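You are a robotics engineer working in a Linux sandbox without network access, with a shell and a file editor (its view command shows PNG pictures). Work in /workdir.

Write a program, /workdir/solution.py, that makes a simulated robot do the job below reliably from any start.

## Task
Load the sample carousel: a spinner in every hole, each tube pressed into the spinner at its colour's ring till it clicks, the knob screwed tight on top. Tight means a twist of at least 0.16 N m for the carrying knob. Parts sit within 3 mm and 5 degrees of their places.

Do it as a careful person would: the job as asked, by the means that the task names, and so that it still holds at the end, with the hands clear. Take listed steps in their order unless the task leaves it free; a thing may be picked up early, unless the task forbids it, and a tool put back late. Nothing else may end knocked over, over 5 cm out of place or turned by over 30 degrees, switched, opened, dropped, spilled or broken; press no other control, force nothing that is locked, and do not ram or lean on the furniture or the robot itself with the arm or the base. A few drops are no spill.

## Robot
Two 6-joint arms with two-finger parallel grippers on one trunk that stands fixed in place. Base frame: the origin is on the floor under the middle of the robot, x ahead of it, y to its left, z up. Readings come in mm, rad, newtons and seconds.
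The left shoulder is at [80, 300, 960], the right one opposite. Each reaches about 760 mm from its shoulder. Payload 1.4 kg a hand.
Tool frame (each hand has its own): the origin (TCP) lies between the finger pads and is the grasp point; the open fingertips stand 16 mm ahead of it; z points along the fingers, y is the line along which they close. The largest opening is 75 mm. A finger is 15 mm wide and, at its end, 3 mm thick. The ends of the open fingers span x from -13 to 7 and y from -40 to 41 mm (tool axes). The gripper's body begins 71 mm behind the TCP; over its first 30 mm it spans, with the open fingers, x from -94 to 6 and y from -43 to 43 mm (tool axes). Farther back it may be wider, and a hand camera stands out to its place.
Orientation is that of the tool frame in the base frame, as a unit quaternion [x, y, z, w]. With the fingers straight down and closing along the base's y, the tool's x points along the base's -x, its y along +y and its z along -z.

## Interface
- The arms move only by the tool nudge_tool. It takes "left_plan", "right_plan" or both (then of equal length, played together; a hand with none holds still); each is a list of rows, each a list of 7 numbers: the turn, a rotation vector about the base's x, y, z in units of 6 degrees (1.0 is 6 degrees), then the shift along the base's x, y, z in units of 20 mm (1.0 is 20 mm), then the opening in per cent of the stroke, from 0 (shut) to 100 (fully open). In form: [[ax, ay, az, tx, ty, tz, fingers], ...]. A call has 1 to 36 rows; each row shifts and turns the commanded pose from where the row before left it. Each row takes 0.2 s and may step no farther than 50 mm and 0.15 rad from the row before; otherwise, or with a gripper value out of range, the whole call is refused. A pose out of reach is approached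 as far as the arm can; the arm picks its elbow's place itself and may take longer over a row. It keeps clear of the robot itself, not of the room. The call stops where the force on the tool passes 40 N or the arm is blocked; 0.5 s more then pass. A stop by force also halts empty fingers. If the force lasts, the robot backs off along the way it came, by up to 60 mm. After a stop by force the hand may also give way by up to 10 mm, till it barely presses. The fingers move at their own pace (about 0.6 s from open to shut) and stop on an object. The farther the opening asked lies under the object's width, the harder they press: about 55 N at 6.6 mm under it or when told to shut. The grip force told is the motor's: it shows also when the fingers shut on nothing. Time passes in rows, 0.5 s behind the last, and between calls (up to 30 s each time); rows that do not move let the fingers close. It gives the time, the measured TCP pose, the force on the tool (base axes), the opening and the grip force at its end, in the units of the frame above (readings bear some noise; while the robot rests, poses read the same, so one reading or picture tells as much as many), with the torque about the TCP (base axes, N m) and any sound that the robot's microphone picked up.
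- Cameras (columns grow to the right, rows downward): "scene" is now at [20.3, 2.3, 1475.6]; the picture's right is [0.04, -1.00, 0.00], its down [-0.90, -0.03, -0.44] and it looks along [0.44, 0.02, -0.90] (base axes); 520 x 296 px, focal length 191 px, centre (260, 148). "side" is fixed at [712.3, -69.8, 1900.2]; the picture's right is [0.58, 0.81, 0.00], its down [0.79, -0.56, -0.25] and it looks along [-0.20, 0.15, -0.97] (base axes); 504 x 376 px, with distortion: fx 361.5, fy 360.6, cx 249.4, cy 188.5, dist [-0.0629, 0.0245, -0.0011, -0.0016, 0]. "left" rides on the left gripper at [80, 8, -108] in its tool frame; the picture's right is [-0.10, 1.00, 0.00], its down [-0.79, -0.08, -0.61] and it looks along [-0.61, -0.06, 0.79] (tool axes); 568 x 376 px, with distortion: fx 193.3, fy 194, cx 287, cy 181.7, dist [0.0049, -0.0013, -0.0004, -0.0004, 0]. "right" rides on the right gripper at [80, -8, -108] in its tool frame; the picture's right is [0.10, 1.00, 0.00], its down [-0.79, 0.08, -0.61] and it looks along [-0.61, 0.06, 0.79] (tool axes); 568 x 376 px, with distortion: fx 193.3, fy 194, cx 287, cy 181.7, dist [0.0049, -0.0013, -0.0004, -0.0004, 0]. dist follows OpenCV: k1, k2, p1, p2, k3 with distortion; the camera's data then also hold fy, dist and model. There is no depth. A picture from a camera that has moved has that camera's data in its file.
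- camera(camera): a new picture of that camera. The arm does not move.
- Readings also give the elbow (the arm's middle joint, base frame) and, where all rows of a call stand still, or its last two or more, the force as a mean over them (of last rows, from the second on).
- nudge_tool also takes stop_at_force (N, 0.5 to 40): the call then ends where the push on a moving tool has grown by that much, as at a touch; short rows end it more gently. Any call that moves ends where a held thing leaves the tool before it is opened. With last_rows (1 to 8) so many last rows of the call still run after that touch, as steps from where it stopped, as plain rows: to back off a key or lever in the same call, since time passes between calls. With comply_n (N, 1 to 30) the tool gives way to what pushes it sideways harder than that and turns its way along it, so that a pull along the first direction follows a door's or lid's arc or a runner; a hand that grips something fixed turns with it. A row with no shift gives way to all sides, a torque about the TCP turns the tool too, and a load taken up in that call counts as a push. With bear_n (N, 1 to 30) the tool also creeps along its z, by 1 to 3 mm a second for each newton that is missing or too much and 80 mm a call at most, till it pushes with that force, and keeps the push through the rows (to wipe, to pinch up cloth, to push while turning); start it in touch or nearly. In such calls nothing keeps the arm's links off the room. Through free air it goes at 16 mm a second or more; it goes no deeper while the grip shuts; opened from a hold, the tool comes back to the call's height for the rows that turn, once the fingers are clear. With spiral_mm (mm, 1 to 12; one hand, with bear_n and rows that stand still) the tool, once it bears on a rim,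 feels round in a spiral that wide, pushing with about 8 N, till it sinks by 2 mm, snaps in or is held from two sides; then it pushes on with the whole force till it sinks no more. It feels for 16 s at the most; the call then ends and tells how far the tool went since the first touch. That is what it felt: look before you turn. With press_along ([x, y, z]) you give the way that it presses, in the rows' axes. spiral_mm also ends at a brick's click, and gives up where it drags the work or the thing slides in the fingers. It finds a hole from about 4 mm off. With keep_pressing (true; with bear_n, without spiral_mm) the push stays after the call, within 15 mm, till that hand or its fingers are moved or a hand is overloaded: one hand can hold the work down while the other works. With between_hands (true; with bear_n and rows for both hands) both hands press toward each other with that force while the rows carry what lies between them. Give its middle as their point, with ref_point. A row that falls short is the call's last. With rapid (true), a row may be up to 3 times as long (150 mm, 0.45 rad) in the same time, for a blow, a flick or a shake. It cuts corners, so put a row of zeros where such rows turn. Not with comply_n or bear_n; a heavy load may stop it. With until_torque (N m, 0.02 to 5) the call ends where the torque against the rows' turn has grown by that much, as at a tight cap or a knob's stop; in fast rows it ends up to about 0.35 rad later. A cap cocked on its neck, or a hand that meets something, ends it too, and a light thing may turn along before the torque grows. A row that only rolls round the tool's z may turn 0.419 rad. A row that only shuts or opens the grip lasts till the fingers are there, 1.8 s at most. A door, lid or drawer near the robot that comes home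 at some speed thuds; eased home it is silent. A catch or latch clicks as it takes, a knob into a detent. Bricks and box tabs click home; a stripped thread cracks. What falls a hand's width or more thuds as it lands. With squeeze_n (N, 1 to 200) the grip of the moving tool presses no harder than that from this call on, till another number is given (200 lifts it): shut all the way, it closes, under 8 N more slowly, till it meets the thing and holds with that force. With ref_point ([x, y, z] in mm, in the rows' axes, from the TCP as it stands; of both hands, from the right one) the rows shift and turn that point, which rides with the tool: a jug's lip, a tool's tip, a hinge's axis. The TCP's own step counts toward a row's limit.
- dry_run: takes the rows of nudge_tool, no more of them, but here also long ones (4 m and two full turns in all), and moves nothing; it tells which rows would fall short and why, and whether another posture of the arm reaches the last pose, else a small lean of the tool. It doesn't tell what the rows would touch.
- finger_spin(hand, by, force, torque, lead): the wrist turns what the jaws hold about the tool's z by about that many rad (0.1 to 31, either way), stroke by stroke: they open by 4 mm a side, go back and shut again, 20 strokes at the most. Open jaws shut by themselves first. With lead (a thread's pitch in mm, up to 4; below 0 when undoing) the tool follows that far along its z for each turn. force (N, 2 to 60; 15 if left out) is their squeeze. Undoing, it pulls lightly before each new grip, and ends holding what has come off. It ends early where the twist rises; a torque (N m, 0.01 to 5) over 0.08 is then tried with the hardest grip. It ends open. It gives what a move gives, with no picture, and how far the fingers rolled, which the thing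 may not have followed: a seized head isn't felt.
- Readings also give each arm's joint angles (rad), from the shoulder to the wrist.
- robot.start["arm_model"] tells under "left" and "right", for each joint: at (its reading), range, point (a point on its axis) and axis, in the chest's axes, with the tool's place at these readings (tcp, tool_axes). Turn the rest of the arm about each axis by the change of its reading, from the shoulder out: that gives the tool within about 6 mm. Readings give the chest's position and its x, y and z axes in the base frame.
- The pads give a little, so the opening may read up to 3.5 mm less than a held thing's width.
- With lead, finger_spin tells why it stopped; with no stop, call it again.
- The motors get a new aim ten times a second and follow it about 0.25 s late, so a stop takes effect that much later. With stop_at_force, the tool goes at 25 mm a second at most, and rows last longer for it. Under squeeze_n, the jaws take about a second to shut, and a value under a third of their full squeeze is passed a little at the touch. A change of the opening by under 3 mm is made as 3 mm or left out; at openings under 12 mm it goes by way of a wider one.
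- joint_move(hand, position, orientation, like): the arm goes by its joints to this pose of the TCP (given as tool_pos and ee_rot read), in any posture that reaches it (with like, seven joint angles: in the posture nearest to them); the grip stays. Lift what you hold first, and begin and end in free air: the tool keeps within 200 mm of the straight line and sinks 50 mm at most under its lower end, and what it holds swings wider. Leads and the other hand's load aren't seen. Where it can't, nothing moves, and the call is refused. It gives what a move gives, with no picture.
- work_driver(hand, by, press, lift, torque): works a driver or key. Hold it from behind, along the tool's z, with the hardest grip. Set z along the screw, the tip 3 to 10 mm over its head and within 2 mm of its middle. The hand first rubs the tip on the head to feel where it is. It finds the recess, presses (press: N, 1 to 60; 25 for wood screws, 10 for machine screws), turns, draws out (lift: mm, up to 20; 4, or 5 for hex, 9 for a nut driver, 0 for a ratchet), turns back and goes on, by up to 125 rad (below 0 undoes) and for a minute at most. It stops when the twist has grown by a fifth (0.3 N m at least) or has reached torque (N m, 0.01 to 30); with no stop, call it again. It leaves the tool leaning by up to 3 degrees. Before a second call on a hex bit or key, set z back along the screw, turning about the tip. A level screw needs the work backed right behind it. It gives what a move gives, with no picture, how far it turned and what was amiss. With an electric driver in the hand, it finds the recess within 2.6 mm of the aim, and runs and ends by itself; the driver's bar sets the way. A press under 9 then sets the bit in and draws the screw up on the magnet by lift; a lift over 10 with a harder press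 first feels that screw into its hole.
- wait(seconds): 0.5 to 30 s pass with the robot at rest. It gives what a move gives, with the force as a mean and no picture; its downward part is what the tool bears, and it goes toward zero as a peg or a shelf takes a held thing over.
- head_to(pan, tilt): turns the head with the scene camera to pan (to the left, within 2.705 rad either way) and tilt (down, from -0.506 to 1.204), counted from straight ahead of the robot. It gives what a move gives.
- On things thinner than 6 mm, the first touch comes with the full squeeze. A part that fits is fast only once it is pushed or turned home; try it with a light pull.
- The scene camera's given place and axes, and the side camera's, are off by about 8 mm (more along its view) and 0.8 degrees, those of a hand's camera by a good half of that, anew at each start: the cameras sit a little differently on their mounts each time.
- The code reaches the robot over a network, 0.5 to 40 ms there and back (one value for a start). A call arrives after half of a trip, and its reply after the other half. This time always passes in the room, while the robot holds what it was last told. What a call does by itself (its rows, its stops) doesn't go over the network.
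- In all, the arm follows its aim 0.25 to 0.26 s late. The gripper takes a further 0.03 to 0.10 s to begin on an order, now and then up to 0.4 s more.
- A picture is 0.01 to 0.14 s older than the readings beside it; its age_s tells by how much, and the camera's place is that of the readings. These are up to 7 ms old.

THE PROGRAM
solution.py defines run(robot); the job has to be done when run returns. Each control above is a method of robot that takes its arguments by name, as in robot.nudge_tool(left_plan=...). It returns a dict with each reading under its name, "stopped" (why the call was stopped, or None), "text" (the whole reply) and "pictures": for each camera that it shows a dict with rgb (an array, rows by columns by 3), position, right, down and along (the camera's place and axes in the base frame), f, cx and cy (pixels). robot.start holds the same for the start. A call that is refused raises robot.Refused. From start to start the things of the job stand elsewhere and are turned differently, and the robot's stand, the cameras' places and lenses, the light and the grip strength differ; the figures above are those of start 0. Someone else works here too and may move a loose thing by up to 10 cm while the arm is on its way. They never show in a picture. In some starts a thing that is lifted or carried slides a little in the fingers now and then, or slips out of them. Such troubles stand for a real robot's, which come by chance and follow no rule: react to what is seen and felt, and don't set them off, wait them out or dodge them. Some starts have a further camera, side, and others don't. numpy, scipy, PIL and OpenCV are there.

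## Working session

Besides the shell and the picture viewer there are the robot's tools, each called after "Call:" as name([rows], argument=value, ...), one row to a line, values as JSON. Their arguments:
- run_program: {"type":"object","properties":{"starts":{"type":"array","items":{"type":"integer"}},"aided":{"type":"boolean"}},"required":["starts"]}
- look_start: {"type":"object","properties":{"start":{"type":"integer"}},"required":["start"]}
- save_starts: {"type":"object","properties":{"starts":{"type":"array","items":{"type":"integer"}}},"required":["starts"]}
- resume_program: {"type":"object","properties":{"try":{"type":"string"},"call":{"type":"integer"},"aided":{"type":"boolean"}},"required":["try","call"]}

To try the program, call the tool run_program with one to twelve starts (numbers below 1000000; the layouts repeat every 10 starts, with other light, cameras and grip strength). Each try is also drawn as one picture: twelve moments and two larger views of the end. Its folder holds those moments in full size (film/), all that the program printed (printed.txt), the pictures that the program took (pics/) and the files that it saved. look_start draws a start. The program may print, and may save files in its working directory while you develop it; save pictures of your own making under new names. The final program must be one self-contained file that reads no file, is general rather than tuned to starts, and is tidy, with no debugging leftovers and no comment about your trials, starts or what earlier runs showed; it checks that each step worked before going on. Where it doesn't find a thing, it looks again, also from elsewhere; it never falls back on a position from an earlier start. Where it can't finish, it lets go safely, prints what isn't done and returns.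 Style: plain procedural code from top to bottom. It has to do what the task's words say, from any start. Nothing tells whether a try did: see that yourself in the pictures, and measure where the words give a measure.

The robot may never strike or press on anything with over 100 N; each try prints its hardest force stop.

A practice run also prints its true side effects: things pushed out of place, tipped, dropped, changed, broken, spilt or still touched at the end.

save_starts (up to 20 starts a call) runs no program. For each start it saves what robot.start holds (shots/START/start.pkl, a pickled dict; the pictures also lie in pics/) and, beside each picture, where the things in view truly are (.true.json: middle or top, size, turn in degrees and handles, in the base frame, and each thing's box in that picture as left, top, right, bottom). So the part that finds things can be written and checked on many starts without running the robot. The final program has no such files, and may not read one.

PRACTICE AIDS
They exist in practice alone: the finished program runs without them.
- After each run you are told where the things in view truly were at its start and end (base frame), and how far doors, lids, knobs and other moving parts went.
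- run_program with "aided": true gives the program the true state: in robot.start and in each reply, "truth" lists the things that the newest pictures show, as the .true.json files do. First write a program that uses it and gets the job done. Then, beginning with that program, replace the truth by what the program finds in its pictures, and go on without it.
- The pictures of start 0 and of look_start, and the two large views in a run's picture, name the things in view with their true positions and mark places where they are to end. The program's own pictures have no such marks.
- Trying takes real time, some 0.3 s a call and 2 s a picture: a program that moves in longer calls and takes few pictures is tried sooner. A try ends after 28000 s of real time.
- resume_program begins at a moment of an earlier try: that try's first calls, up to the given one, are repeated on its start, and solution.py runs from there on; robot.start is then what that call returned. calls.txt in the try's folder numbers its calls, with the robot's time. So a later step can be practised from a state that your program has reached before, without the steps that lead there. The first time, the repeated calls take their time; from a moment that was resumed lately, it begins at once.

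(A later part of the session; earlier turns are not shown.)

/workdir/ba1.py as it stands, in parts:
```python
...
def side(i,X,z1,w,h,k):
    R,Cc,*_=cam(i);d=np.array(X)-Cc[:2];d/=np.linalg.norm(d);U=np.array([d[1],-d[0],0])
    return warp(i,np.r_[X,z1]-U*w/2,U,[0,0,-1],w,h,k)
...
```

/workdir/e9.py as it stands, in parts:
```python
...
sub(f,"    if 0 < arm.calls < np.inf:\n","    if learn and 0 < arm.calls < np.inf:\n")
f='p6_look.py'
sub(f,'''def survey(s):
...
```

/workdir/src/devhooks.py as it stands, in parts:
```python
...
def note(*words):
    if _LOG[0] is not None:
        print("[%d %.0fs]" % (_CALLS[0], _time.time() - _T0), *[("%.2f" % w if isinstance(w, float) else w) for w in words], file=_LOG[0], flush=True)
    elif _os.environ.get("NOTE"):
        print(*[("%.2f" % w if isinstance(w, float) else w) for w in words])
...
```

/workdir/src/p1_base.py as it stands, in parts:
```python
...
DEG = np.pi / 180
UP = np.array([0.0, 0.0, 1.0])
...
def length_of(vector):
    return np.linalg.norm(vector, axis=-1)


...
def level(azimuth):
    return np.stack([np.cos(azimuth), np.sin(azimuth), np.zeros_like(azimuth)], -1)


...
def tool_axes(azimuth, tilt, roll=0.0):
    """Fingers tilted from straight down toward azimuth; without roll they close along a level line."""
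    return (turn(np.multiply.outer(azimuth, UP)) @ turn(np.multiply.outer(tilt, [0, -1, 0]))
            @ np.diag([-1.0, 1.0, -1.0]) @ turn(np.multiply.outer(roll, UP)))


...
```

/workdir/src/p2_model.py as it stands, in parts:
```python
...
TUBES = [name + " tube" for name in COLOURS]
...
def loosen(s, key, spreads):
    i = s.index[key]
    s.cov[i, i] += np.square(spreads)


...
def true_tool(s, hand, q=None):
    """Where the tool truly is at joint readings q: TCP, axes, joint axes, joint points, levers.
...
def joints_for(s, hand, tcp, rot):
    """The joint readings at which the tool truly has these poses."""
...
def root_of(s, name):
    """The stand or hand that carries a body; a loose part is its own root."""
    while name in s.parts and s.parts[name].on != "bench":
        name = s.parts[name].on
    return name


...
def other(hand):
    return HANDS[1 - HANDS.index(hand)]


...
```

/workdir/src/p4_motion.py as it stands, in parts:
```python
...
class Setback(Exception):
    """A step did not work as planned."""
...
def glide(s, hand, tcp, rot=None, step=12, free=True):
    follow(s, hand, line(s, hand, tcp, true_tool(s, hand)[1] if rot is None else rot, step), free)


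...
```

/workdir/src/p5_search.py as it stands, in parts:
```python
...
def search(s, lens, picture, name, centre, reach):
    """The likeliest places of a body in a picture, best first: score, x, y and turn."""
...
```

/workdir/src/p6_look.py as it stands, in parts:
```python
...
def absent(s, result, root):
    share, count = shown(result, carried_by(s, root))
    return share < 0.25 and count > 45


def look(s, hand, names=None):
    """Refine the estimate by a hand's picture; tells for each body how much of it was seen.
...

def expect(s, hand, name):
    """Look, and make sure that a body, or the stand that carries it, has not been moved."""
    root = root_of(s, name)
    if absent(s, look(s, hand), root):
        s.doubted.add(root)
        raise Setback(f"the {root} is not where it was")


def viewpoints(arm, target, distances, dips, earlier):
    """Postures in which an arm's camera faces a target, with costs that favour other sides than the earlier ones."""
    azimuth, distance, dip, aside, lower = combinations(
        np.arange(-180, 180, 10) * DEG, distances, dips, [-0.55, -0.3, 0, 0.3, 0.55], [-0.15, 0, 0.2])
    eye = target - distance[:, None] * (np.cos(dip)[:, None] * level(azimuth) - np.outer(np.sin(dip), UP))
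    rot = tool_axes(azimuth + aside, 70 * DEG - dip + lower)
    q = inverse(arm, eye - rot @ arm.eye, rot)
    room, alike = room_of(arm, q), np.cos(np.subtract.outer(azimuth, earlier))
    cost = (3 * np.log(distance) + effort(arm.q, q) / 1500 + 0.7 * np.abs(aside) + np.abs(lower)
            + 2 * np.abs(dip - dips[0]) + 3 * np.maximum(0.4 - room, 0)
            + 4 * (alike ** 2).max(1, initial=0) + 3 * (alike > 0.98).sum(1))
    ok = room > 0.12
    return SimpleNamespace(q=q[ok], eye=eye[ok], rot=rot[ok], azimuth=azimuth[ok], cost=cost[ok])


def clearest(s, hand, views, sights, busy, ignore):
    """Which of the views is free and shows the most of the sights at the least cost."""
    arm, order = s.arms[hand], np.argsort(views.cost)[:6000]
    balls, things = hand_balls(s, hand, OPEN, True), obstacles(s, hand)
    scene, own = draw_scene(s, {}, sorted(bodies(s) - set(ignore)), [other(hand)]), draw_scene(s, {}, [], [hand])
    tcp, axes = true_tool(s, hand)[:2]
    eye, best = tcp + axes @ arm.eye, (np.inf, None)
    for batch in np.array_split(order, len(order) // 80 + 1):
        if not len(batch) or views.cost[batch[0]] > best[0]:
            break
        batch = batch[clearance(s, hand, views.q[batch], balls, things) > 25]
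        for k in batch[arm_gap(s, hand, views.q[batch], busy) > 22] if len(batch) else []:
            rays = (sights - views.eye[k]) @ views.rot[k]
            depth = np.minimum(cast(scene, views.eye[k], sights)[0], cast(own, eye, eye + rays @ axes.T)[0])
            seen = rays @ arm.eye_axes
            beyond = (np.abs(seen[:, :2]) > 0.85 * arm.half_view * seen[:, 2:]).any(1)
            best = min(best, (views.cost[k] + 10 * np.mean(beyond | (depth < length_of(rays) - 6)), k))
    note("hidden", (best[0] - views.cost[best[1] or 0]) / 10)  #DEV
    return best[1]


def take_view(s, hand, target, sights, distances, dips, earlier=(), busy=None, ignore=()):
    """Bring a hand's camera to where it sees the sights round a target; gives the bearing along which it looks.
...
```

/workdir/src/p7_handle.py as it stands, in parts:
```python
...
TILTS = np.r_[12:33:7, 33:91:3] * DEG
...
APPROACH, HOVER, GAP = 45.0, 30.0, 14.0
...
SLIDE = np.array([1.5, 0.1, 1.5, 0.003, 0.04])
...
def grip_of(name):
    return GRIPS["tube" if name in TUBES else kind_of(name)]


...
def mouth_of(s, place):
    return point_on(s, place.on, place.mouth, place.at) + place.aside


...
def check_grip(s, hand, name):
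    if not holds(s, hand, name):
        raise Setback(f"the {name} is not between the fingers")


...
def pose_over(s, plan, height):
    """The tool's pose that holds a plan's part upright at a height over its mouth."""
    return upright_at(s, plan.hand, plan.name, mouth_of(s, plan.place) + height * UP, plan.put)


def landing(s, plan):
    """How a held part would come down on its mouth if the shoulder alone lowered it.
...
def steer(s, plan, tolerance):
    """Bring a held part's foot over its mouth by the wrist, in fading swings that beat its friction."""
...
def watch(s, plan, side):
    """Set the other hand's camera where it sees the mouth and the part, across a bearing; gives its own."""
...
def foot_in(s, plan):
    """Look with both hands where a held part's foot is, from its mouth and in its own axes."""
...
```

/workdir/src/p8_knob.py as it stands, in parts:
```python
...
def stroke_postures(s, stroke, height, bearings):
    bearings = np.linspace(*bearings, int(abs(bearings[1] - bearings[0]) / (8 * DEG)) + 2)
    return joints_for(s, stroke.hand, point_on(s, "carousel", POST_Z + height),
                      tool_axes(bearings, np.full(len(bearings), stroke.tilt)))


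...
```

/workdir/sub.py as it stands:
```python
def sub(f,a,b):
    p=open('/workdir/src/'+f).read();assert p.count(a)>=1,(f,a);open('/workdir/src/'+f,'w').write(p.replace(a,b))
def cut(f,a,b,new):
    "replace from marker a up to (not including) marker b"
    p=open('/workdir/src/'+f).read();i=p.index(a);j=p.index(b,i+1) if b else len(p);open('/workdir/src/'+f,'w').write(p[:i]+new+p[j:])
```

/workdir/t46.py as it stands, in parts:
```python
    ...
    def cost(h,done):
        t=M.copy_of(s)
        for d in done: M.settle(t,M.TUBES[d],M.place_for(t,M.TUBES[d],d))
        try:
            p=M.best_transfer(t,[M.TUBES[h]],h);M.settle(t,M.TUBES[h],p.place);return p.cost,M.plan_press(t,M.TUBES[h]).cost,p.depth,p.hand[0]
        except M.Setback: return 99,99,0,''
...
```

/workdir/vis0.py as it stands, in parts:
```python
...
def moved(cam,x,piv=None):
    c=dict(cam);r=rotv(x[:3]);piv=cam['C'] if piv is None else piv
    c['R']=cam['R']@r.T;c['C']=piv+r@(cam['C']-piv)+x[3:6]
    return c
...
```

```bash
cd /workdir && cat src/p7_handle.py
```

```text
# ---------------------------------------------------------------- planning a transfer

TILTS = np.r_[12:33:7, 33:91:3] * DEG
ASIDES = np.arange(-70, 71, 7) * DEG
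APPROACH, HOVER, GAP = 45.0, 30.0, 14.0
# How far a part may have slid and turned in the fingers during a long move.
SLIDE = np.array([1.5, 0.1, 1.5, 0.003, 0.04])
# Where a part is aimed, try after try: how far ahead of its mouth and to the left, in tolerances.
AIMS = ((0, 0), (0, 0), (-1.7, 0), (1.5, 0), (-0.8, 1.4), (-0.8, -1.4), (-3.2, 0), (0.9, 1.4), (0.9, -1.4))
# For each sort of part: the height on it at which it is gripped, its width there, the opening
# round it, the squeeze, and how far it is lifted to come clear of its rack.
GRIPS = {"spinner": SimpleNamespace(height=66.0, width=25.0, opening=42.0, squeeze=25, lift=62.0, tolerance=0.8, entry=6),
         "tube": SimpleNamespace(height=151.0, width=12.0, opening=32.0, squeeze=25, lift=78.0, tolerance=0.45, entry=6),
         "knob": SimpleNamespace(height=24.0, width=35.0, opening=54.0, squeeze=25, lift=50.0, tolerance=0.6, entry=1)}


def grip_of(name):
    return GRIPS["tube" if name in TUBES else kind_of(name)]


def place_on(on, at, mouth, depth, slot=None):
    """A place for a part: the body that takes it, where its mouth is on that, and how deep the part sinks."""
    return SimpleNamespace(on=on, at=at, mouth=mouth, depth=depth, slot=slot, aside=np.zeros(3))


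def bench_place(point):
    return place_on("bench", point[:2], 0, 0)


def place_for(s, name, hole):
    if name in SPINNERS:
        return place_on("carousel", HOLES[hole], PLATE_Z, STEM_LEN, hole)
    if name in TUBES:
        return place_on(spinner_at(s, hole), (0, 0), SPINNER_LEN, COLLAR_FOOT, hole)
    return place_on("carousel", (0, 0), STUD_Z, STUD_Z - POST_Z)


def place_of(s, name):
    """The place in its rack, or on the bench, where a part waits."""
    part = s.parts[name]
    if part.on in BLOCKS:
        return place_on(part.on, part.at[:2], BLOCKS[part.on][2], BLOCKS[part.on][2] - RACK_FLOOR)
    return bench_place(point_on(s, name))


def settle(s, name, place):
    seat_part(s, name, place.on, [*place.at, place.mouth], [0.3, 0.3, 2, 0.012, 0.012], place.depth, slot=place.slot)


def spinner_at(s, hole):
    for name in SPINNERS:
        if name in s.parts and s.parts[name].on == "carousel" and s.parts[name].slot == hole:
            return name
    return None


def mouth_of(s, place):
    return point_on(s, place.on, place.mouth, place.at) + place.aside


def stances(s, hand, point):
    """The tool's axes for each tilt and each direction from which a hand may come at a point."""
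    tilt, aside = combinations(TILTS, ASIDES)
    return tool_axes(bearing(point - s.arms[hand].points[0]) + aside, tilt)


def repeats(s, hand, what, rot):
    """A cost for each of the tool's axes that is like one with which a hand has just failed at the same thing."""
    return sum(1.5 * np.exp(-(length_of(turn_between(tried, rot)) / (10 * DEG)) ** 2)
               for key, tried in s.tried if key == (hand, what))


def strain(s, hand, tcp, rot, balls, things, wanted=None):
    """A cost for each pose that grows near the joints' limits and near obstacles."""
    q = joints_for(s, hand, np.broadcast_to(tcp, (len(rot), 3)), rot)
    room, cost = room_of(s.arms[hand], q), np.full(len(rot), np.inf)
    ok = (room > 0.02) & (True if wanted is None else wanted)
    if ok.any():
        gap = clearance(s, hand, q[ok], balls, things)
        cost[ok] = (np.maximum(1 - room[ok] / 0.35, 0) ** 2 + 4 * np.maximum(1 - gap / 12, 0) ** 2
                    + np.where(gap < 2, np.inf, 0) + 0.25 * (q[ok, 4] - np.pi / 2) ** 2)
    return cost


def plan_transfer(s, hand, name, place):
    """The best way for a hand to take an upright part to its place, tilted alike at both ends.

    A nearly straight elbow at the mouth is shunned, as it makes the arm's small moves erratic, and
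    so is a tilt that would no longer do if the part swung a little in the fingers.
    """
    grip = grip_of(name)
    things = obstacles(s, hand, [name])
    balls = hand_balls(s, hand, grip.opening, False)
    source, mouth = point_on(s, name, grip.height), mouth_of(s, place)
    takes, puts = stances(s, hand, source), stances(s, hand, mouth)
    if s.parts[name].on == hand:
        off = np.abs(np.arccos(-pose(s, name)[1][:, 2] @ true_tool(s, hand)[1][:, 2]) - TILTS)
        take = np.repeat(np.where(off == off.min(), 0, np.inf), len(ASIDES))
    else:
        take = strain(s, hand, source, takes, balls, things) + repeats(s, hand, name, takes)
        for tcp in (source - APPROACH * takes[:, :, 2], source + grip.lift * UP):
            take += 0.5 * strain(s, hand, tcp, takes, balls, things, np.isfinite(take))
    hover = strain(s, hand, mouth + (grip.height + HOVER) * UP, puts, balls, things) + repeats(s, hand, "put", puts)
    elbow = joints_for(s, hand, np.tile(mouth + (grip.height + 5) * UP, (len(puts), 1)), puts)[:, 2]
    hover += np.maximum((52 * DEG - elbow) / (10 * DEG), 0) ** 2
    balls = hand_balls(s, hand, grip.width + 14, False)
    depths = np.linspace(min(place.depth - 2, 0.14 * place.depth + 5), place.depth - 2, 8)
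    lowered = [hover]
    for depth in depths:
        lowered.append(strain(s, hand, mouth + (grip.height - depth) * UP, puts, balls, things,
                              np.isfinite(lowered[-1])))
    lowered = hover + np.array(lowered[1:]) + 0.025 * (place.depth - depths)[:, None]
    take, put_cost = (c.reshape(len(TILTS), -1) for c in (take, lowered.min(0)))
    swung = np.where(np.abs(TILTS[:, None] - TILTS) < 6.5 * DEG, put_cost.min(1), 0).max(1)
    total = take.min(1) + 0.7 * put_cost.min(1) + 0.3 * np.minimum(swung, 6) + 0.5 * (TILTS - 50 * DEG) ** 2
    t = np.argmin(total)
    a, b = t * len(ASIDES) + take[t].argmin(), t * len(ASIDES) + put_cost[t].argmin()
    return SimpleNamespace(hand=hand, name=name, place=place, cost=total[t], take=takes[a], put=puts[b],
                           tilt=TILTS[t], depth=depths[lowered[:, b].argmin()])


def best_transfer(s, names, hole):
    """The plan for the easiest transfer of one of these parts; one in a hand, then near ones, come first."""
    choices = [(name, s.parts[name].on) for name in names if s.parts[name].on in HANDS] or sorted(
        ((name, hand) for name in names for hand in HANDS),
        key=lambda choice: length_of(point_on(s, choice[0]) - s.arms[choice[1]].points[1]))
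    plans = []
    for name, hand in choices:
        plans.append(plan_transfer(s, hand, name, place_for(s, name, hole)))
        if plans[-1].cost < 1.2:
            break
    plan = min(plans, key=lambda plan: plan.cost)
    note("PLAN", plan.name, "to", hole, plan.hand, "cost", plan.cost, "tilt", plan.tilt / DEG, "depth", plan.depth)  #DEV
    if not np.isfinite(plan.cost):
        raise Setback(f"no hand can bring the {kind_of(plan.name)} to its place")
    return plan


# ---------------------------------------------------------------- taking a part

def hold(s, hand, name, height):
    """Say that a part, where it is now, lies between a hand's pads."""
    tcp, rot = true_tool(s, hand)[:2]
    origin, axes, _ = pose(s, name)
    axis = unit(axes[:, 2] @ rot * [1, 0, 1])
    seat_part(s, name, hand, (origin + height * axes[:, 2] - tcp) @ rot * [1, 0, 1], [0.8, 0.3, 0.6, 0.01, 0.015],
              pivot=height, axes=np.column_stack([np.cross([0, 1, 0], axis), [0, 1, 0], axis]))


def holds(s, hand, name):
    return -5 < s.arms[hand].opening - grip_of(name).width < 3


def check_grip(s, hand, name):
    if not holds(s, hand, name):
        raise Setback(f"the {name} is not between the fingers")


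def reach_round(s, hand, name, height, rot, tolerance):
    """Bring the open fingers, from close by, round a part at a height on it."""
    for _ in range(4):
        glide(s, hand, point_on(s, name, height), rot, step=9)
        expect(s, hand, name)
        miss = point_on(s, name, height) - true_tool(s, hand)[0]
        note("reach miss", miss @ rot)  #DEV
        if length_of(miss) < tolerance:
            return
        tolerance += 0.7
    raise Setback(f"the fingers did not get round the {name}")


def come_near(s, hand, name, height, back, rot, opening):
    """Bring a hand to a pose some way back from a height on a part, and make sure that the part is there.

    Where that pose leaves little room, the hand first looks from farther off.
    """
    set_fingers(s, hand, opening)
    pose_at = lambda off: joints_for(s, hand, point_on(s, name, height) + off - back * rot[:, 2], rot)
    q = pose_at(np.outer([0, 20, 40, 60, 90], unit(UP - 0.5 * rot[:, 2])))
    gaps = clearance(s, hand, q, hand_balls(s, hand, opening, False), obstacles(s, hand, [name]))
    roomy = np.nonzero((gaps > 14) & (room_of(s.arms[hand], q) > 0.02))[0]
    if len(roomy) and roomy[0] > 0:
        go_first(s, hand, q[roomy[0]])
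        expect(s, hand, name)
    go_first(s, hand, pose_at(0))
    expect(s, hand, name)


def take(s, plan):
    """Grip a part and lift it clear, unless the hand has it already."""
    hand, name, grip, rot = plan.hand, plan.name, grip_of(plan.name), plan.take
    if s.parts[name].on == hand:
        return
    s.tried.append(((hand, name), rot))
    before = lambda: point_on(s, name, grip.height) - APPROACH * rot[:, 2]
    make_room(s, hand, joints_for(s, hand, point_on(s, name, grip.height) + np.outer([0, grip.lift], UP), rot))
    come_near(s, hand, name, grip.height, APPROACH, rot, grip.opening)
    if length_of(np.cross(before() - true_tool(s, hand)[0], rot[:, 2])) > 4:
        glide(s, hand, before(), rot)
    reach_round(s, hand, name, grip.height, rot, 2.5)
    set_fingers(s, hand, 0, grip.squeeze)
    note("gripped", s.arms[hand].opening, s.now[hand + "_grip_force"])  #DEV
    check_grip(s, hand, name)
    s.haunts[name] = plan.place, place_of(s, name)
    hold(s, hand, name, grip.height)
    rise(s, hand, grip.lift)
    check_grip(s, hand, name)
    loosen(s, name, SLIDE)
    look(s, hand)
    note("in hand", s.x[s.index[name]] / [1, 1, 1, DEG, DEG])  #DEV


# ---------------------------------------------------------------- setting a part in

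def upright_at(s, hand, name, foot, rot):
    """The tool's pose, near the axes rot, that stands the part it holds upright on a point."""
    tcp, axes = true_tool(s, hand)[:2]
    origin, part_axes, _ = pose(s, name)
    rot = turn(np.cross(rot @ (part_axes[:, 2] @ axes), UP)) @ rot
    return foot + rot @ ((tcp - origin) @ axes), rot


def pose_over(s, plan, height):
    """The tool's pose that holds a plan's part upright at a height over its mouth."""
    return upright_at(s, plan.hand, plan.name, mouth_of(s, plan.place) + height * UP, plan.put)


def landing(s, plan):
    """How a held part would come down on its mouth if the shoulder alone lowered it.

    Tells the gap that is left, the joints' turn per mm down, the part's lean at the mouth, by how
    much its foot would miss, and how each joint moves that landing point.
    """
    axes, points = true_tool(s, plan.hand)[2:4]
    (foot, rot, _), mouth = pose(s, plan.name), mouth_of(s, plan.place)
    moves = np.cross(axes, foot - points)
    gap, slant = (foot - mouth)[2], moves[1] / moves[1, 2]
    swing = turn(-axes[1] * gap / moves[1, 2])
    miss = points[1] + swing @ (foot - points[1]) - mouth
    return SimpleNamespace(gap=gap, per_mm=-np.eye(6)[1] / moves[1, 2], lean=length_of(swing[:2] @ rot[:, 2]),
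                           miss=(miss - slant * miss[2])[:2], moves=(moves - np.outer(moves[:, 2], slant))[:, :2])


def steer(s, plan, tolerance):
    """Bring a held part's foot over its mouth by the wrist, in fading swings that beat its friction."""
    arm, wrist = s.arms[plan.hand], np.array([0, 0, 0, 1, 1, 0])
    swings = np.array([2.2, -2.1, 2, -1.9, 1.8, -1.7, 1.6, -1.5, 1.4, -1.3, 1.2, -1.1, 1, 0, 0])
    aim = np.where(wrist, arm.q + arm.lag.mean(0), arm.aim)
    for _ in range(4):
        down = landing(s, plan)
        note("steer miss", down.miss, "gap", down.gap)  #DEV
        if length_of(down.miss) < tolerance or down.gap < GAP - 7:
            break
        aim[3:5] += np.linalg.solve(down.moves[3:5].T, -down.miss)
        way = arm.way
        send(s, plan.hand, aim + np.outer(swings, wrist * np.diff(LAG, axis=0)[0] / 2))
        arm.way = np.where(wrist, way, arm.way)


def watch(s, plan, side):
    """Set the other hand's camera where it sees the mouth and the part, across a bearing; gives its own."""
    name, watcher, mouth = plan.name, other(plan.hand), mouth_of(s, plan.place)
    busy = [joints_for(s, plan.hand, *pose_over(s, plan, height))
            for height in (HOVER + 10, -plan.depth / 2, -plan.depth - 45)]
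    rim = level(np.arange(6) * np.pi / 3) * 14 - (8 if name in TUBES else 0) * UP
    sights = mouth + np.vstack([rim, np.outer(np.linspace(0.1, 0.85, 5) * grip_of(name).height, UP)])
    busy.append(s.arms[plan.hand].q)
    return take_view(s, watcher, mouth + 15 * UP, sights, [160, 190, 225, 270, 320, 390, 470], [22, 14, 30, 38, 46],
                     [side], busy, [name, plan.place.on] if name in TUBES else [name])


def line_up(s, plan):
    """Watch a held part and move it till it stands upright just over its mouth."""
    hand, name, tolerance = plan.hand, plan.name, grip_of(plan.name).tolerance
    for attempt in range(14):
        check_grip(s, hand, name)
        loosen(s, name, [0.2, 0.05, 0.2, 0.002, 0.003])
        look(s, hand)
        expect(s, other(hand), plan.place.on)
        down = landing(s, plan)
        miss = length_of(down.miss)
        note("line up: miss", down.miss, "gap", down.gap, "lean", down.lean / DEG, "in hand", s.x[s.index[name]] / [1, 1, 1, DEG, DEG])  #DEV
        if miss < (1.4 + 0.07 * attempt) * tolerance and 2 < down.gap < GAP + 9 and down.lean < 2.4 * DEG:
            return
        if miss > 5 or not GAP - 5 < down.gap < GAP + 8 or down.lean > 1.8 * DEG:
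            poised = joints_for(s, hand, *pose_over(s, plan, 0)) - GAP * down.per_mm
            glide(s, hand, *true_tool(s, hand, poised)[:2])
        steer(s, plan, tolerance)
    raise Setback(f"the {name} could not be lined up")


def foot_in(s, plan):
    """Look with both hands where a held part's foot is, from its mouth and in its own axes."""
    loosen(s, plan.name, SLIDE / 2)
    look(s, plan.hand)
    look(s, other(plan.hand))
    foot, axes, _ = pose(s, plan.name)
    along = (foot - mouth_of(s, plan.place)) @ axes
    note("ENTER", along, "F", s.now[plan.hand + "_ft_force"], "in hand", s.x[s.index[plan.name]] / [1, 1, 1, DEG, DEG])  #DEV
    return along


def enter(s, plan):
    """Lower a lined-up part a little way into its mouth; tells whether it went in."""
    hand, grip, down = plan.hand, grip_of(plan.name), landing(s, plan)
    for _ in range(4):
        follow(s, hand, between(s.arms[hand].q, s.arms[hand].q + (down.gap + 5) * down.per_mm, 3), free=False)
        down = landing(s, plan)
        note("lowered to", down.gap, down.miss, "lean", down.lean / DEG, s.arms[hand].q[2] / DEG)  #DEV
        if down.gap < -1:
            break
        if length_of(down.miss) > 3 * grip.tolerance:
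            return False
    for attempt in range(3):
        glide(s, hand, *pose_over(s, plan, -min(2 * grip.entry + 2, plan.depth)), step=4, free=False)
        along = foot_in(s, plan)
        if along[2] < -grip.entry and length_of(along[:2]) < 3.5:
            return True
        if length_of(along[:2]) > 3.5 or along[2] > -2 and attempt > 0:
            break
    return False


def set_in(s, plan):
    """Carry a held part to its place and start it into the mouth there, aiming round about it if it misses."""
    hand, name, place = plan.hand, plan.name, plan.place
    s.tried.append(((hand, "put"), plan.put))
    if place.on != "bench":
        expect(s, other(hand), place.on)
    go_first(s, hand, joints_for(s, hand, *pose_over(s, plan, HOVER)))
    if place.on == "bench":
        return
    ahead = bearing(plan.put[:, 2])
    side = watch(s, plan, ahead)
    for attempt, aim in enumerate(AIMS):
        place.aside = turn(ahead * UP) @ [*aim, 0] * grip_of(name).tolerance
        loosen(s, name, SLIDE)
        line_up(s, plan)
        if attempt in ((0, 1, 4, 7) if name in TUBES else (1, 2, 6)):
            side = watch(s, plan, side)
            line_up(s, plan)
        if enter(s, plan):
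            return
        rise(s, hand, max(GAP - landing(s, plan).gap, 8))
    raise Setback(f"the {name} did not go in")


def let_sink(s, plan):
    """Lower a part that has entered as far as the hand can go, and let go of it."""
    hand, name, place = plan.hand, plan.name, plan.place
    with suppress(Setback):
        for _ in range(3):
            if landing(s, plan).gap > np.clip(0.2 * plan.depth, 0, 4) - plan.depth:
                glide(s, hand, *pose_over(s, plan, -plan.depth), step=5, free=False)
    note("LOWERED", point_on(s, name) - mouth_of(s, place), "of", plan.depth, s.now[hand + "_ft_force"])  #DEV
    set_fingers(s, hand, grip_of(name).width + 14)
    settle(s, name, place)
    rise(s, hand, 28)


def check_seat(s, name):
    if not seen_from_around(s, name):
        del s.parts[name]
        raise Setback(f"the {name} does not sit in its place")


# ---------------------------------------------------------------- pressing a tube home

STIFFNESS = np.array([80.0, 80.0, 80.0, 10.0, 10.0, 10.0])
PRESS_FORCES = (11.5, 14, 17, 21)
# The heights at which a tube that stands in its spinner can be gripped, each with a cost.
PRESS_GRIPS = ((152.0, 0.0), (177.0, 0.7))


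def plan_press(s, name):
    """The best hand, grip and stance for pushing a tube down, with the push's command clear of the trunk."""
    plans = []
    for hand in HANDS:
        things, balls = obstacles(s, hand, [name]), hand_balls(s, hand, 26, False)
        above = point_on(s, name, TUBE_LEN + 30)
        rot = stances(s, hand, above)
        over = 0.5 * strain(s, hand, above, rot, balls, things) + repeats(s, hand, name, rot)
        for height, cost in PRESS_GRIPS:
            cost = cost + over + strain(s, hand, point_on(s, name, height - 3), rot, balls, things, np.isfinite(over))
            cost += 0.5 * (np.arccos(-rot[:, 2, 2]) - 40 * DEG) ** 2
            plans += [SimpleNamespace(hand=hand, cost=cost[k], rot=rot[k], height=height)
                      for k in np.nonzero(np.isfinite(cost))[0]]
    for plan in sorted(plans, key=lambda plan: plan.cost):
        q = joints_for(s, plan.hand, point_on(s, name, plan.height), plan.rot)
        plan.postures = np.array([q, *[push_aim(s, plan.hand, q, force) for force in PRESS_FORCES]])
        balls = hand_balls(s, plan.hand, 12, False)
        if clearance(s, plan.hand, plan.postures[:-1], balls, trunk_of(s, plan.hand)).min() > 10:
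            return plan
    raise Setback(f"no hand can press the {name}")


def push_aim(s, hand, q, force):
    """The joint command that makes the soft arm, held at the posture q, push straight down."""
    arm = s.arms[hand]
    tcp, _, axes, points = forward(arm, q)
    torque = np.cross(axes, points - tcp)[:, 2] / 1000
    friction = np.clip(torque / 0.05, -1, 1) * np.diff(lag_at(arm, q), axis=0)[0] / 2
    return q + lag_at(arm, q).mean(0) + friction * min(force / 3, 1) + force * torque / STIFFNESS


def press(s, name):
    """Push a tube that stands in its spinner down, harder each time, till it clicks."""
    plan = plan_press(s, name)
    hand, arm = plan.hand, s.arms[plan.hand]
    note("PRESS", name, hand, plan.cost, plan.height, np.arccos(-plan.rot[2, 2]) / DEG)  #DEV
    s.tried.append(((hand, name), plan.rot))
    make_room(s, hand, plan.postures)
    come_near(s, hand, name, TUBE_LEN + 30, 0, plan.rot, 26)
    if length_of((point_on(s, name, TUBE_LEN) - true_tool(s, hand)[0])[:2]) > 4:
        glide(s, hand, point_on(s, name, TUBE_LEN + 30), plan.rot)
    reach_round(s, hand, name, plan.height, plan.rot, 2)
    set_fingers(s, hand, 0, 30)
    if not 3 < arm.opening < 15:
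        raise Setback(f"the {name} is not between the fingers")
    q, start = arm.q, len(s.heard)
    clicked = lambda: "snap" in " ".join(s.heard[start:])
    for force in PRESS_FORCES:
        top = push_aim(s, hand, q, force)
        try:
            send(s, hand, [*np.linspace(arm.aim, top, 5)[1:], top, top, *np.linspace(top, push_aim(s, hand, q, 0), 5)])
        except Setback:
            break
        note("push", force, clicked(), (arm.q - q) / DEG, "opening", arm.opening, forward(arm, arm.q)[0] - forward(arm, q)[0])  #DEV
        if clicked():
            break
    set_fingers(s, hand, 26)
    rise(s, hand, TUBE_LEN + 25 - plan.height)
    if not clicked():
        raise Setback(f"the {name} did not click")
```

```bash
cd /workdir && cat src/p8_knob.py src/p9_run.py src/devhooks.py
```

```text
# ---------------------------------------------------------------- screwing the knob on

# The twist, in N m, that has to be read for the knob to count as tight; it allows for the joints' friction.
TIGHT_TWIST = 0.3


def widest_stroke(s, hand, tilts, heights):
    """The tilt, and the first and last bearing, of a hand's longest clockwise turn at heights over the post."""
    things = obstacles(s, hand, ["knob"])
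    balls = hand_balls(s, hand, GRIPS["knob"].opening, False)
    post = point_on(s, "carousel", POST_Z)
    bearings = bearing(post - s.arms[hand].points[0]) + np.arange(66, -67, -3) * DEG
    strokes = []
    for tilt in tilts:
        rot = tool_axes(bearings, np.full(len(bearings), tilt))
        free = sum(strain(s, hand, post + height * UP, rot, balls, things) for height in heights) < 1.3
        ends = np.diff(np.r_[0, free, 0]).nonzero()[0].reshape(-1, 2) - [0, 1]
        strokes += [SimpleNamespace(hand=hand, tilt=tilt, first=bearings[a], last=bearings[b], merit=(
            bearings[a] - bearings[b] - 0.6 * tilt - repeats(s, hand, "stroke", rot[a]))) for a, b in ends if b > a + 5]
    return max(strokes, key=lambda stroke: stroke.merit, default=None)


def stroke_postures(s, stroke, height, bearings):
    bearings = np.linspace(*bearings, int(abs(bearings[1] - bearings[0]) / (8 * DEG)) + 2)
    return joints_for(s, stroke.hand, point_on(s, "carousel", POST_Z + height),
                      tool_axes(bearings, np.full(len(bearings), stroke.tilt)))


def carousel_turn(s, watcher):
    """How far the carousel has turned clockwise, by the camera of a hand that stands still."""
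    before = yaw_of(s, "carousel")
    loosen(s, "carousel", [2.5, 2.5, 0.05])
    look(s, watcher)
    return before - yaw_of(s, "carousel")


def twist(s, hand, angle, pieces=1):
    """Turn the knob clockwise, piece by piece, and let go; tells whether it resisted.

    A knob that takes the carousel along with it resists too, whatever twist is read.
    """
    arm, stud = s.arms[hand], point_on(s, "carousel", STUD_Z)
    tcp, rot = true_tool(s, hand)[:2]
    shares = np.linspace(0, 1, pieces * (int(angle / pieces / (7 * DEG)) + 1) + 1)[1:]
    turns, dragged = turn(np.outer(-shares * angle, UP)), 0
    for path in np.split(joints_for(s, hand, stud + turns @ (tcp - stud) - np.outer(shares, UP), turns @ rot), pieces):
        follow(s, hand, path[:max(np.cumprod(room_of(arm, path) > -0.05).sum(), 1)], free=False, ease=0, learn=False)
        torque = s.now[hand + "_wrist_torque"][2]
        dragged += carousel_turn(s, other(hand))
        note("piece", s.now[hand + "_wrist_torque"], "F", s.now[hand + "_ft_force"], "dragged", dragged / DEG, s.x[s.index["carousel"]][:2], "open", arm.opening, "short", forward(arm, path[-1])[0] - forward(arm, arm.q)[0], (path[-1] - arm.q) / DEG)  #DEV
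        resisted = torque > TIGHT_TWIST or dragged > 2.5 * DEG
        if resisted:
            break
    send(s, hand, [arm.q + lag_at(arm, arm.q).mean(0)] * 2)
    set_fingers(s, hand, GRIPS["knob"].opening)
    return resisted


def knob_height(s):
    return (point_on(s, "knob") - point_on(s, "carousel", POST_Z))[2]


def start_knob(s):
    """Set the knob on the stud and give it a first turn."""
    if s.parts["knob"].on != "carousel":
        plan = best_transfer(s, ["knob"], None)
        stroke = widest_stroke(s, plan.hand, [plan.tilt], (25, 66))
        sweep = 15 * DEG
        if stroke:
            sweep = 0.75 ** (1 + sum(what == "put" for (_, what), _ in s.tried)) * (stroke.first - stroke.last)
            plan.put = tool_axes(stroke.last + sweep, plan.tilt)
        take(s, plan)
        set_in(s, plan)
        seat_part(s, "knob", "carousel", [0, 0, STUD_Z - 2.5], [0.3, 0.3, 1.5, 0.01, 0.01])
        twist(s, plan.hand, sweep)
        rise(s, plan.hand, 25)
    check_seat(s, "knob")


def oversee(s, watcher, busy):
    """Set a hand's camera where it sees the whole carousel, clear of the other arm's busy postures."""
    sights = top_points(s, "carousel")
    take_view(s, watcher, sights.mean(0), sights, [320, 380, 450, 550], [28, 18, 38, 48],
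              busy=[*busy, s.arms[other(watcher)].q], ignore=carried_by(s, "carousel"))
    expect(s, watcher, "carousel")


def screw_down(s, stroke):
    """Turn the knob stroke by stroke, till it resists in two grips running.

    Till it is nearly down, the grip is so light that it would slip rather than force the thread.
    """
    hand, grip, first = stroke.hand, GRIPS["knob"], tool_axes(stroke.first, stroke.tilt)
    height = lambda: knob_height(s) + grip.height
    sweep, postures = stroke.first - stroke.last, stroke_postures(s, stroke, height(), (stroke.first, stroke.last))
    note("TIGHTEN", hand, stroke.tilt / DEG, sweep / DEG)  #DEV
    s.tried.append(((hand, "stroke"), first))
    fold(s, other(hand), busy=postures)
    come_near(s, hand, "knob", 52, 0, first, grip.opening)
    oversee(s, other(hand), postures)
    for count in range(int(9 * 2 * np.pi / sweep)):
        loosen(s, "knob", [0.05, 0.05, 0.5, 0.001, 0.001])
        look(s, other(hand))
        expect(s, hand, "knob")
        for _ in range(3):
            centre = point_on(s, "carousel", POST_Z + height())
            if length_of(centre - true_tool(s, hand)[0]) > 3.5:
                glide(s, hand, centre, first, step=8)
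        nearly_down = knob_height(s) < 2.5 or count * sweep > 5 * 2 * np.pi
        set_fingers(s, hand, 0, 26 if nearly_down else 12)
        check_grip(s, hand, "knob")
        resisted = twist(s, hand, sweep, int(sweep / (18 * DEG)) if nearly_down else 1)
        s.resisted = s.resisted + 1 if resisted and nearly_down else 0
        note("STROKE", "height", knob_height(s), "resisted", resisted, "carousel", s.x[s.index["carousel"]] / [1, 1, DEG])  #DEV
        if s.resisted == 2:
            return rise(s, hand, 30)
        if s.arms[hand].calls > 8:
            retake_command(s, hand)
        gone = wrap(stroke.first - bearing(true_tool(s, hand)[1][:, 2]))
        follow(s, hand, stroke_postures(s, stroke, height(), (stroke.first - gone, stroke.first))[1:])
    raise Setback("the knob did not come tight")


def tighten_knob(s):
    """Screw the knob tight, and make sure that it then sits on the post."""
    if s.resisted < 2:
        strokes = [widest_stroke(s, hand, TILTS[::2], (20, 50)) for hand in HANDS]
        if not any(strokes):
            raise Setback("no hand can turn the knob")
        screw_down(s, max(filter(None, strokes), key=lambda stroke: stroke.merit))
    loosen(s, "knob", [0.05, 0.05, 0.5, 0.001, 0.001])
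    check_seat(s, "knob")
    note("KNOB", knob_height(s))  #DEV
    if knob_height(s) > 2.5:
        raise Setback("the knob sticks before it is down")


# ---------------------------------------------------------------- after a setback

TRIES = 8


def find_again(s, name):
    """Look for a stand, or a part on the bench, that isn't where it was."""
    origin, rot, _ = pose(s, name)
    put(s, name, origin[:2], bearing(rot[:, 0]))
    hands = sorted(HANDS, key=lambda hand: length_of(true_tool(s, hand)[0] - origin))
    if not any(recognise(s, hand, photograph(s, hand), name) for hand in hands):
        confirm(s, name, overview(s, [name])[name])
    s.doubted.discard(name)


def find_lost(s, name):
    """Look for a part that has got away: in the place it was bound for, where it came from, or on the bench."""
    for place in s.haunts[name]:
        if place.on == "bench":
            confirm(s, name, overview(s, [name])[name])
        else:
            settle(s, name, place)
        if seen_from_around(s, name):
            return
    del s.parts[name]
    raise Setback(f"the {name} got away and was not found")


def free_hand(s, hand):
    """Open a hand that holds no part, and lift it clear of things."""
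    arm = s.arms[hand]
    for name in carried_by(s, hand):
        if not holds(s, hand, name):
            del s.parts[name]
    if not carried_by(s, hand) and arm.order < 5:
        set_fingers(s, hand, min(arm.opening + 18, OPEN))
    for _ in range(5):
        if clearance(s, hand, arm.q, hand_balls(s, hand, arm.opening, True), obstacles(s, hand))[0] < 8:
            rise(s, hand, 35)


def resting_places(s, name):
    """Where a part in a hand can be put back: the free slots of its rack, or its spot on the bench."""
    home = s.haunts[name][1]
    if home.on not in BLOCKS:
        return [home]
    taken = [part.at[:2] for part in s.parts.values() if part.on == home.on]
    return [place_on(home.on, slot, home.mouth, home.depth) for slot in SLOTS
            if all(length_of(slot - at) > 1 for at in taken)]


def put_back(s, hand):
    """Take the part in a hand back to where it came from."""
    for name in carried_by(s, hand):
        plan = min((plan_transfer(s, hand, name, place) for place in resting_places(s, name)), key=lambda plan: plan.cost)
        note("PUT BACK", name, plan.place.at, plan.cost, plan.tilt / DEG, plan.depth)  #DEV
        if not np.isfinite(plan.cost):
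            raise Setback(f"the {name} cannot be put back")
        s.haunts[name] = s.haunts[name][0], plan.place
        set_in(s, plan)
        let_sink(s, plan)
        check_seat(s, name)


def recover(s):
    """Get the hands free and apart, and find again what has been moved or has got away.

    A part that lies in the fingers so that it can hardly be set in is put back, to be taken anew.
    """
    for hand in HANDS:
        free_hand(s, hand)
    for hand in sorted(HANDS, key=lambda hand: len(carried_by(s, hand))):
        if arm_gap(s, hand, s.arms[hand].q)[0] < 0:
            fold(s, hand)
    for name in sorted(s.doubted):
        find_again(s, name)
    for name in sorted(s.haunts.keys() - s.parts.keys()):
        find_lost(s, name)
    for hand in HANDS:
        if any(plan_transfer(s, hand, name, s.haunts[name][0]).cost > 6 for name in carried_by(s, hand)):
            put_back(s, hand)


def persist(s, step, *arguments):
    """Do a step, and after a setback take stock and try it again in another way."""
    s.tried = []
    for attempt in range(TRIES):
        try:
            if attempt or s.doubted:
                recover(s)
            return step(s, *arguments)
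        except Setback as setback:
            note("SETBACK", step.__name__, arguments, setback, "\n" + _tb.format_exc())  #DEV
            snapshot(s, "setback")  #DEV
            if attempt == TRIES - 1:
                raise


# ---------------------------------------------------------------- the job

def load(s, names, hole):
    plan = best_transfer(s, names, hole)
    take(s, plan)
    set_in(s, plan)
    let_sink(s, plan)


def load_spinner(s, hole):
    if not spinner_at(s, hole):
        load(s, [name for name in SPINNERS if root_of(s, name) != "carousel"], hole)
    check_seat(s, spinner_at(s, hole))


def load_tube(s, hole):
    if root_of(s, TUBES[hole]) != "carousel":
        load(s, [TUBES[hole]], hole)
    check_seat(s, TUBES[hole])


def steps_of(s):
    """The job's steps in their order, each with its name; far holes come first, while the way to them is free."""
    middle, colours = point_on(s, "carousel") * [1, 1, 0], list(COLOURS)
    holes = sorted(range(len(HOLES)), key=lambda hole: -point_on(s, "carousel", 0, HOLES[hole]) @ middle)
    steps = [(f"set a spinner at the {colours[hole]} ring", load_spinner, hole) for hole in holes]
    for hole in holes:
        steps += [(f"set the {TUBES[hole]} in", load_tube, hole), (f"press the {TUBES[hole]} home", press, TUBES[hole])]
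    return steps + [("set the knob on", start_knob), ("tighten the knob", tighten_knob)]


def run(robot):
    robot = Logged(robot)  #DEV
    s = new_state(robot)
    steps = [("find the things and load the carousel",)]
    try:
        lift_hands(s)
        persist(s, survey)
        steps = steps_of(s)
        while steps:
            persist(s, *steps[0][1:])
            snapshot(s, "done")  #DEV
            steps.pop(0)
        print("The carousel is loaded and its knob is tight.")
    except Setback as setback:
        note("FAILED", setback, _tb.format_exc())  #DEV
        print(f"Stopped, as {setback}. Not done:", "; ".join(step[0] for step in steps))
    s.doubted, s.haunts = set(), {name: places for name, places in s.haunts.items() if name in s.parts}
    for hand in HANDS:
        try:
            free_hand(s, hand)
            persist(s, put_back, hand)
            persist(s, fold, hand)
        except Setback as setback:
            print(f"The {hand} arm is not cleared away, as {setback}.")


import pickle as _pickle, time as _time, os as _os, traceback as _tb
np.set_printoptions(precision=2, suppress=True, linewidth=250)
_T0 = _time.time()
_CALLS = [0]
_LOG = [None]
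def note(*words):
    if _LOG[0] is not None:
        print("[%d %.0fs]" % (_CALLS[0], _time.time() - _T0), *[("%.2f" % w if isinstance(w, float) else w) for w in words], file=_LOG[0], flush=True)
    elif _os.environ.get("NOTE"):
        print(*[("%.2f" % w if isinstance(w, float) else w) for w in words])
def brief(result):
    return " ".join("%s:%.2f/%d" % (str(k).replace(" tube", "T").replace("spinner ", "S"), *v) for k, v in result.items() if v[1] >= 8)
def snapshot(s, tag):
    if _LOG[0] is None:
        return
    d = {k: v for k, v in vars(s).items() if k not in ("robot", "shown")}
    d["now"] = {k: v for k, v in s.now.items() if k != "pictures"}
    _os.makedirs("snap", exist_ok=True)
    _pickle.dump(d, open("snap/%04d_%s.pkl" % (_CALLS[0], tag), "wb"))
class Logged:
    def __init__(self, robot):
        self.r = robot
        self.start, self.Refused = robot.start, robot.Refused
        _LOG[0] = open("log.txt", "w")
        self.f = open("calls.pkl", "wb")
    def __getattr__(self, name):
        def call(**kw):
            o = getattr(self.r, name)(**kw)
            _CALLS[0] += 1
            _pickle.dump((_CALLS[0], name, kw, {k: v for k, v in o.items() if k != "pictures"}), self.f); self.f.flush()
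            known = ("clock", "left_", "right_", "left joints", "right joints", "chest", "head pan")
            extra = [l for l in o.get("text", "").split("\n") if l.strip() and not l.startswith(known)]
            if name != "camera" and (extra or o.get("stopped")):
                note("TEXT", name, o.get("stopped"), extra)
            return o
        return call
def resumed(robot, path):
    s = SimpleNamespace(**_pickle.load(open(path, "rb")))
    s.robot = Logged(robot)
    _CALLS[0] = int(_os.path.basename(path)[:4])
    if "left_tool_pos" in robot.start:
        s.now = robot.start
    return s
def truth(s, cam, *names):
    o = s.robot.camera(camera=cam); snapshot(s, cam)
    for t in (o.get("truth") or []):
        if any(n in t["name"] for n in names):
            note("TRUE", {k: v for k, v in t.items() if k not in ("box", "size")})
    return o["pictures"][cam]
def friction_note(s, hand, start, path, aims, way):
    if _LOG[0] is not None:
        with open("friction.pkl", "ab") as f:
            _pickle.dump(dict(hand=hand, start=start, path=np.array(path), aim=aims[-1], way=way, q=s.arms[hand].q, lever=true_tool(s, hand)[4]), f)
```

```bash
cd /workdir && cat t48.py; cat > t49.py <<'E'
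import re,glob,sys
import numpy as np
first=[];ent=[];lu=[];own=[]
for f in sorted(glob.glob('runs/02[3-6]_start*/log.txt')):
    L=open(f).read().split('\n');cur=None;views=0;fresh=False;last={}
    for l in L:
        m=re.search(r'PLAN (.*?) to \S+ (\w+)',l)
        if m: cur=m.group(1) if 'tube' in m.group(1) else None;hand=m.group(2);views=0;continue
        if 'PRESS' in l or 'LOWERED' in l: cur=None
        if not cur: continue
        if re.search(r'\] view ',l): views+=1;fresh=True
        m=re.search(r'\] look (\w+)',l)
        if m:
            g=re.search(r'glass:1.00/(\d+)',l);last[m.group(1)==hand]=int(g.group(1)) if g else 0
        m=re.search(r'line up: miss \[\s*(\S+)\s+(\S+)\s*\]',l)
        if m:
            lu.append(last.get(False,0));own.append(last.get(True,0))
            if fresh and views==2: first.append((np.hypot(float(m.group(1)),float(m.group(2))),f[5:17],cur,last.get(False,0)))
            fresh=False
        if 'ENTER' in l: ent.append((last.get(False,0),f[5:17],cur))
a=np.array([x[0] for x in first]);print(len(a),np.percentile(a,[50,75,90,95,99]).round(1));print([ (round(x[0],1),)+x[1:] for x in first if x[0]>3])
lu=np.array(lu);print('lineup',len(lu),(lu<48).mean(),np.percentile(lu,[2,5,10,25,50]),'own',(np.array(own)<48).mean())
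e=np.array([x[0] for x in ent]);print('enter',len(e),(e<48).mean(),[x for x in ent if x[0]<48])
E
python t49.py
```

```text
import re,glob,sys
for f in sorted(glob.glob('runs/02[56]_*/log.txt')):
    out=[];cur=None;last={}
    for l in open(f):
        m=re.match(r'\[(\d+) \d+s\] (.*)',l)
        if not m: continue
        c,t=int(m[1]),m[2]
        if t.startswith('PLAN'): cur=t.split() if 'tube' in t else None; (cur and out.append('\n  %s%s t%d:'%(cur[1][:3],cur[5][0],float(cur[9]))))
        if t.startswith('PUT'): cur=None
        if not cur: continue
        if t.startswith('look'):
            g=re.search(r'glass:1.00/(\d+)',t);last[t.split()[1]]=int(g[1]) if g else 0
        w='left' if cur[5]=='right' else 'right'
        if t.startswith('view'): out.append('|')
        if t.startswith('line up'): out.append(str(last[w]))
        if t.startswith('ENTER'): out.append('E%d'%last[w])
        if t.startswith('LOWERED'): cur=None
    txt=' '.join(out)
    bad=[x for x in txt.split('\n') if any(int(v)<48 for v in re.findall(r'(?<= )E?(\d+)(?= |$)',x))]
    print(f[5:16],len(txt.split('\n'))-1,*bad,sep='\n' if 0 else ' ;')
145 [0.7 1.  1.4 1.7 2.5]
[(np.float64(12.4), '026_start71/', 'green tube', 24)]
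lineup 798 0.018796992481203006 [ 48.  80.  96. 112. 120.] own 0.08897243107769423
enter 146 0.0136986301369863 [(32, '026_start62/', 'blue tube'), (0, '026_start77/', 'blue tube')]
```

```bash
cd /workdir && cp -r src src_bak6 && cat > ed.py <<'E'
from sub import *
cut('p6_look.py','def expect(s, hand, name):','def viewpoints(','''def expect(s, hand, name):
    """Look, and make sure that a body, or the stand that carries it, has not been moved."""
    root, result = root_of(s, name), look(s, hand)
    if absent(s, result, root):
        s.doubted.add(root)
        raise Setback(f"the {root} is not where it was")
    return result


''')
sub('p6_look.py','''    note("hidden", (best[0] - views.cost[best[1] or 0]) / 10)  #DEV
''','''    note("hidden", best[1] is not None and (best[0] - views.cost[best[1]]) / 10)  #DEV
''')
sub('p7_handle.py','''tilt=TILTS[t], depth=depths[lowered[:, b].argmin()])''','''tilt=TILTS[t], depth=depths[lowered[:, b].argmin()], later=[])''')
cut('p7_handle.py','def watch(s, plan, side):','def foot_in(','''def watch(s, plan):
    """Set the other hand's camera where it sees the mouth and the part, across the bearings that are shunned."""
    name, watcher, mouth = plan.name, other(plan.hand), mouth_of(s, plan.place)
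    busy = [joints_for(s, plan.hand, *pose_over(s, plan, height))
            for height in (HOVER + 10, -plan.depth / 2, -plan.depth - 45)]
    rim = level(np.arange(6) * np.pi / 3) * 14 - (8 if name in TUBES else 0) * UP
    sights = mouth + np.vstack([rim, np.outer(np.linspace(0.1, 0.85, 5) * grip_of(name).height, UP)])
    plan.side = take_view(s, watcher, mouth + 15 * UP, sights, [160, 190, 225, 270, 320, 390, 470], [22, 14, 30, 38, 46],
                          plan.shunned, [*busy, *plan.later, s.arms[plan.hand].q],
                          [name, plan.place.on] if name in TUBES else [name])


def line_up(s, plan):
    """Watch a held part and move it till it stands upright just over its mouth; tells how far off it was at first.

    Where a tube's glass does not show, the watcher moves to another side.
    """
    hand, name, tolerance = plan.hand, plan.name, grip_of(plan.name).tolerance
    misses, unseen = [], 0
    for attempt in range(14):
        check_grip(s, hand, name)
        loosen(s, name, [0.2, 0.05, 0.2, 0.002, 0.003])
        look(s, hand)
        unseen = unseen + 1 if expect(s, other(hand), plan.place.on).get("glass") == (1, 0) else 0
        down = landing(s, plan)
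        miss = length_of(down.miss)
        note("line up: miss", down.miss, "gap", down.gap, "lean", down.lean / DEG, "in hand", s.x[s.index[name]] / [1, 1, 1, DEG, DEG])  #DEV
        if not unseen:
            misses.append(miss)
            if miss < (1.4 + 0.07 * attempt) * tolerance and 2 < down.gap < GAP + 9 and down.lean < 2.4 * DEG:
                return misses[0]
        if miss > 5 or not GAP - 5 < down.gap < GAP + 8 or down.lean > 1.8 * DEG:
            poised = joints_for(s, hand, *pose_over(s, plan, 0)) - GAP * down.per_mm
            glide(s, hand, *true_tool(s, hand, poised)[:2])
        steer(s, plan, tolerance)
        if unseen and unseen % 2 == 0:
            note("BLIND")  #DEV
            plan.shunned.append(plan.side)
            watch(s, plan)
    raise Setback(f"the {name} could not be lined up")


def cross_check(s, plan):
    """Line a part up from other sides, till one of them agrees with the one before."""
    for _ in range(4):
        plan.shunned[0] = plan.side
        watch(s, plan)
        if line_up(s, plan) < 3:
            return
        note("DISAGREE")  #DEV
        loosen(s, plan.name, SLIDE)
    raise Setback(f"the views of the {plan.name} do not agree")


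''')
sub('p7_handle.py','''    side = watch(s, plan, ahead)
''','''    plan.shunned = [ahead]
    watch(s, plan)
''')
sub('p7_handle.py','''            side = watch(s, plan, side)
            line_up(s, plan)
''','''            cross_check(s, plan)
''')
sub('p8_knob.py','''            plan.put = tool_axes(stroke.last + sweep, plan.tilt)
''','''            plan.put = tool_axes(stroke.last + sweep, plan.tilt)
            plan.later = stroke_postures(s, stroke, 32, (stroke.last + sweep, stroke.last))
''')
E
python ed.py && cat sub.py && python build.py dev && cat /tmp/g.sh && (NOTE=1 timeout 550 python mock.py 4 > /tmp/m4.txt 2>&1; sh /tmp/g.sh /tmp/m4.txt | tail -5)
```

```text
def sub(f,a,b):
    p=open('/workdir/src/'+f).read();assert p.count(a)>=1,(f,a);open('/workdir/src/'+f,'w').write(p.replace(a,b))
def cut(f,a,b,new):
    "replace from marker a up to (not including) marker b"
    p=open('/workdir/src/'+f).read();i=p.index(a);j=p.index(b,i+1) if b else len(p);open('/workdir/src/'+f,'w').write(p[:i]+new+p[j:])
2337 lines
cat $@ | awk '/^PLAN/{printf "%s%s>%s %s c%s t%s d%.0f", substr($2,1,3),($3~/[0-9]/?$3:""),$(NF-7),substr($(NF-6),1,1),$(NF-4),int($(NF-2)),$NF} /^lowered/{printf " e%.0f | ", $NF} /calls|SETBACK|TIGHTEN|OUT OF|PULL/{print}'
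spi8>3 l c1.16 t69 d39 e54 | spi5>4 r c1.78 t69 d12 e53 | spi7>2 l c0.38 t54 d39 e70 | spi6>5 l c0.89 t69 d39 e55 | spi4>1 l c0.35 t51 d39 e86 | spi3>6 l c0.39 t54 d39 e71 | spi2>0 l c0.40 t48 d39 e89 | spi1>7 l c0.32 t51 d39 e86 | gre>3 r c4.96 t87 d25 e50 | whi>4 r c1.68 t84 d124 e55 | yel>2 l c0.50 t66 d124 e70 | pur>5 l c1.17 t90 d124 e60 | blu>1 r c0.80 t78 d124 e64 | ora>6 r c0.49 t63 d124 e72 | red>0 r c0.50 t66 d124 e69 | bla>7 r c0.48 t60 d124 e71 | kno>None l c0.49 t51 d8 e59 | TIGHTEN left 78.00 126.00
4 calls 799 rows 5554 45s
```

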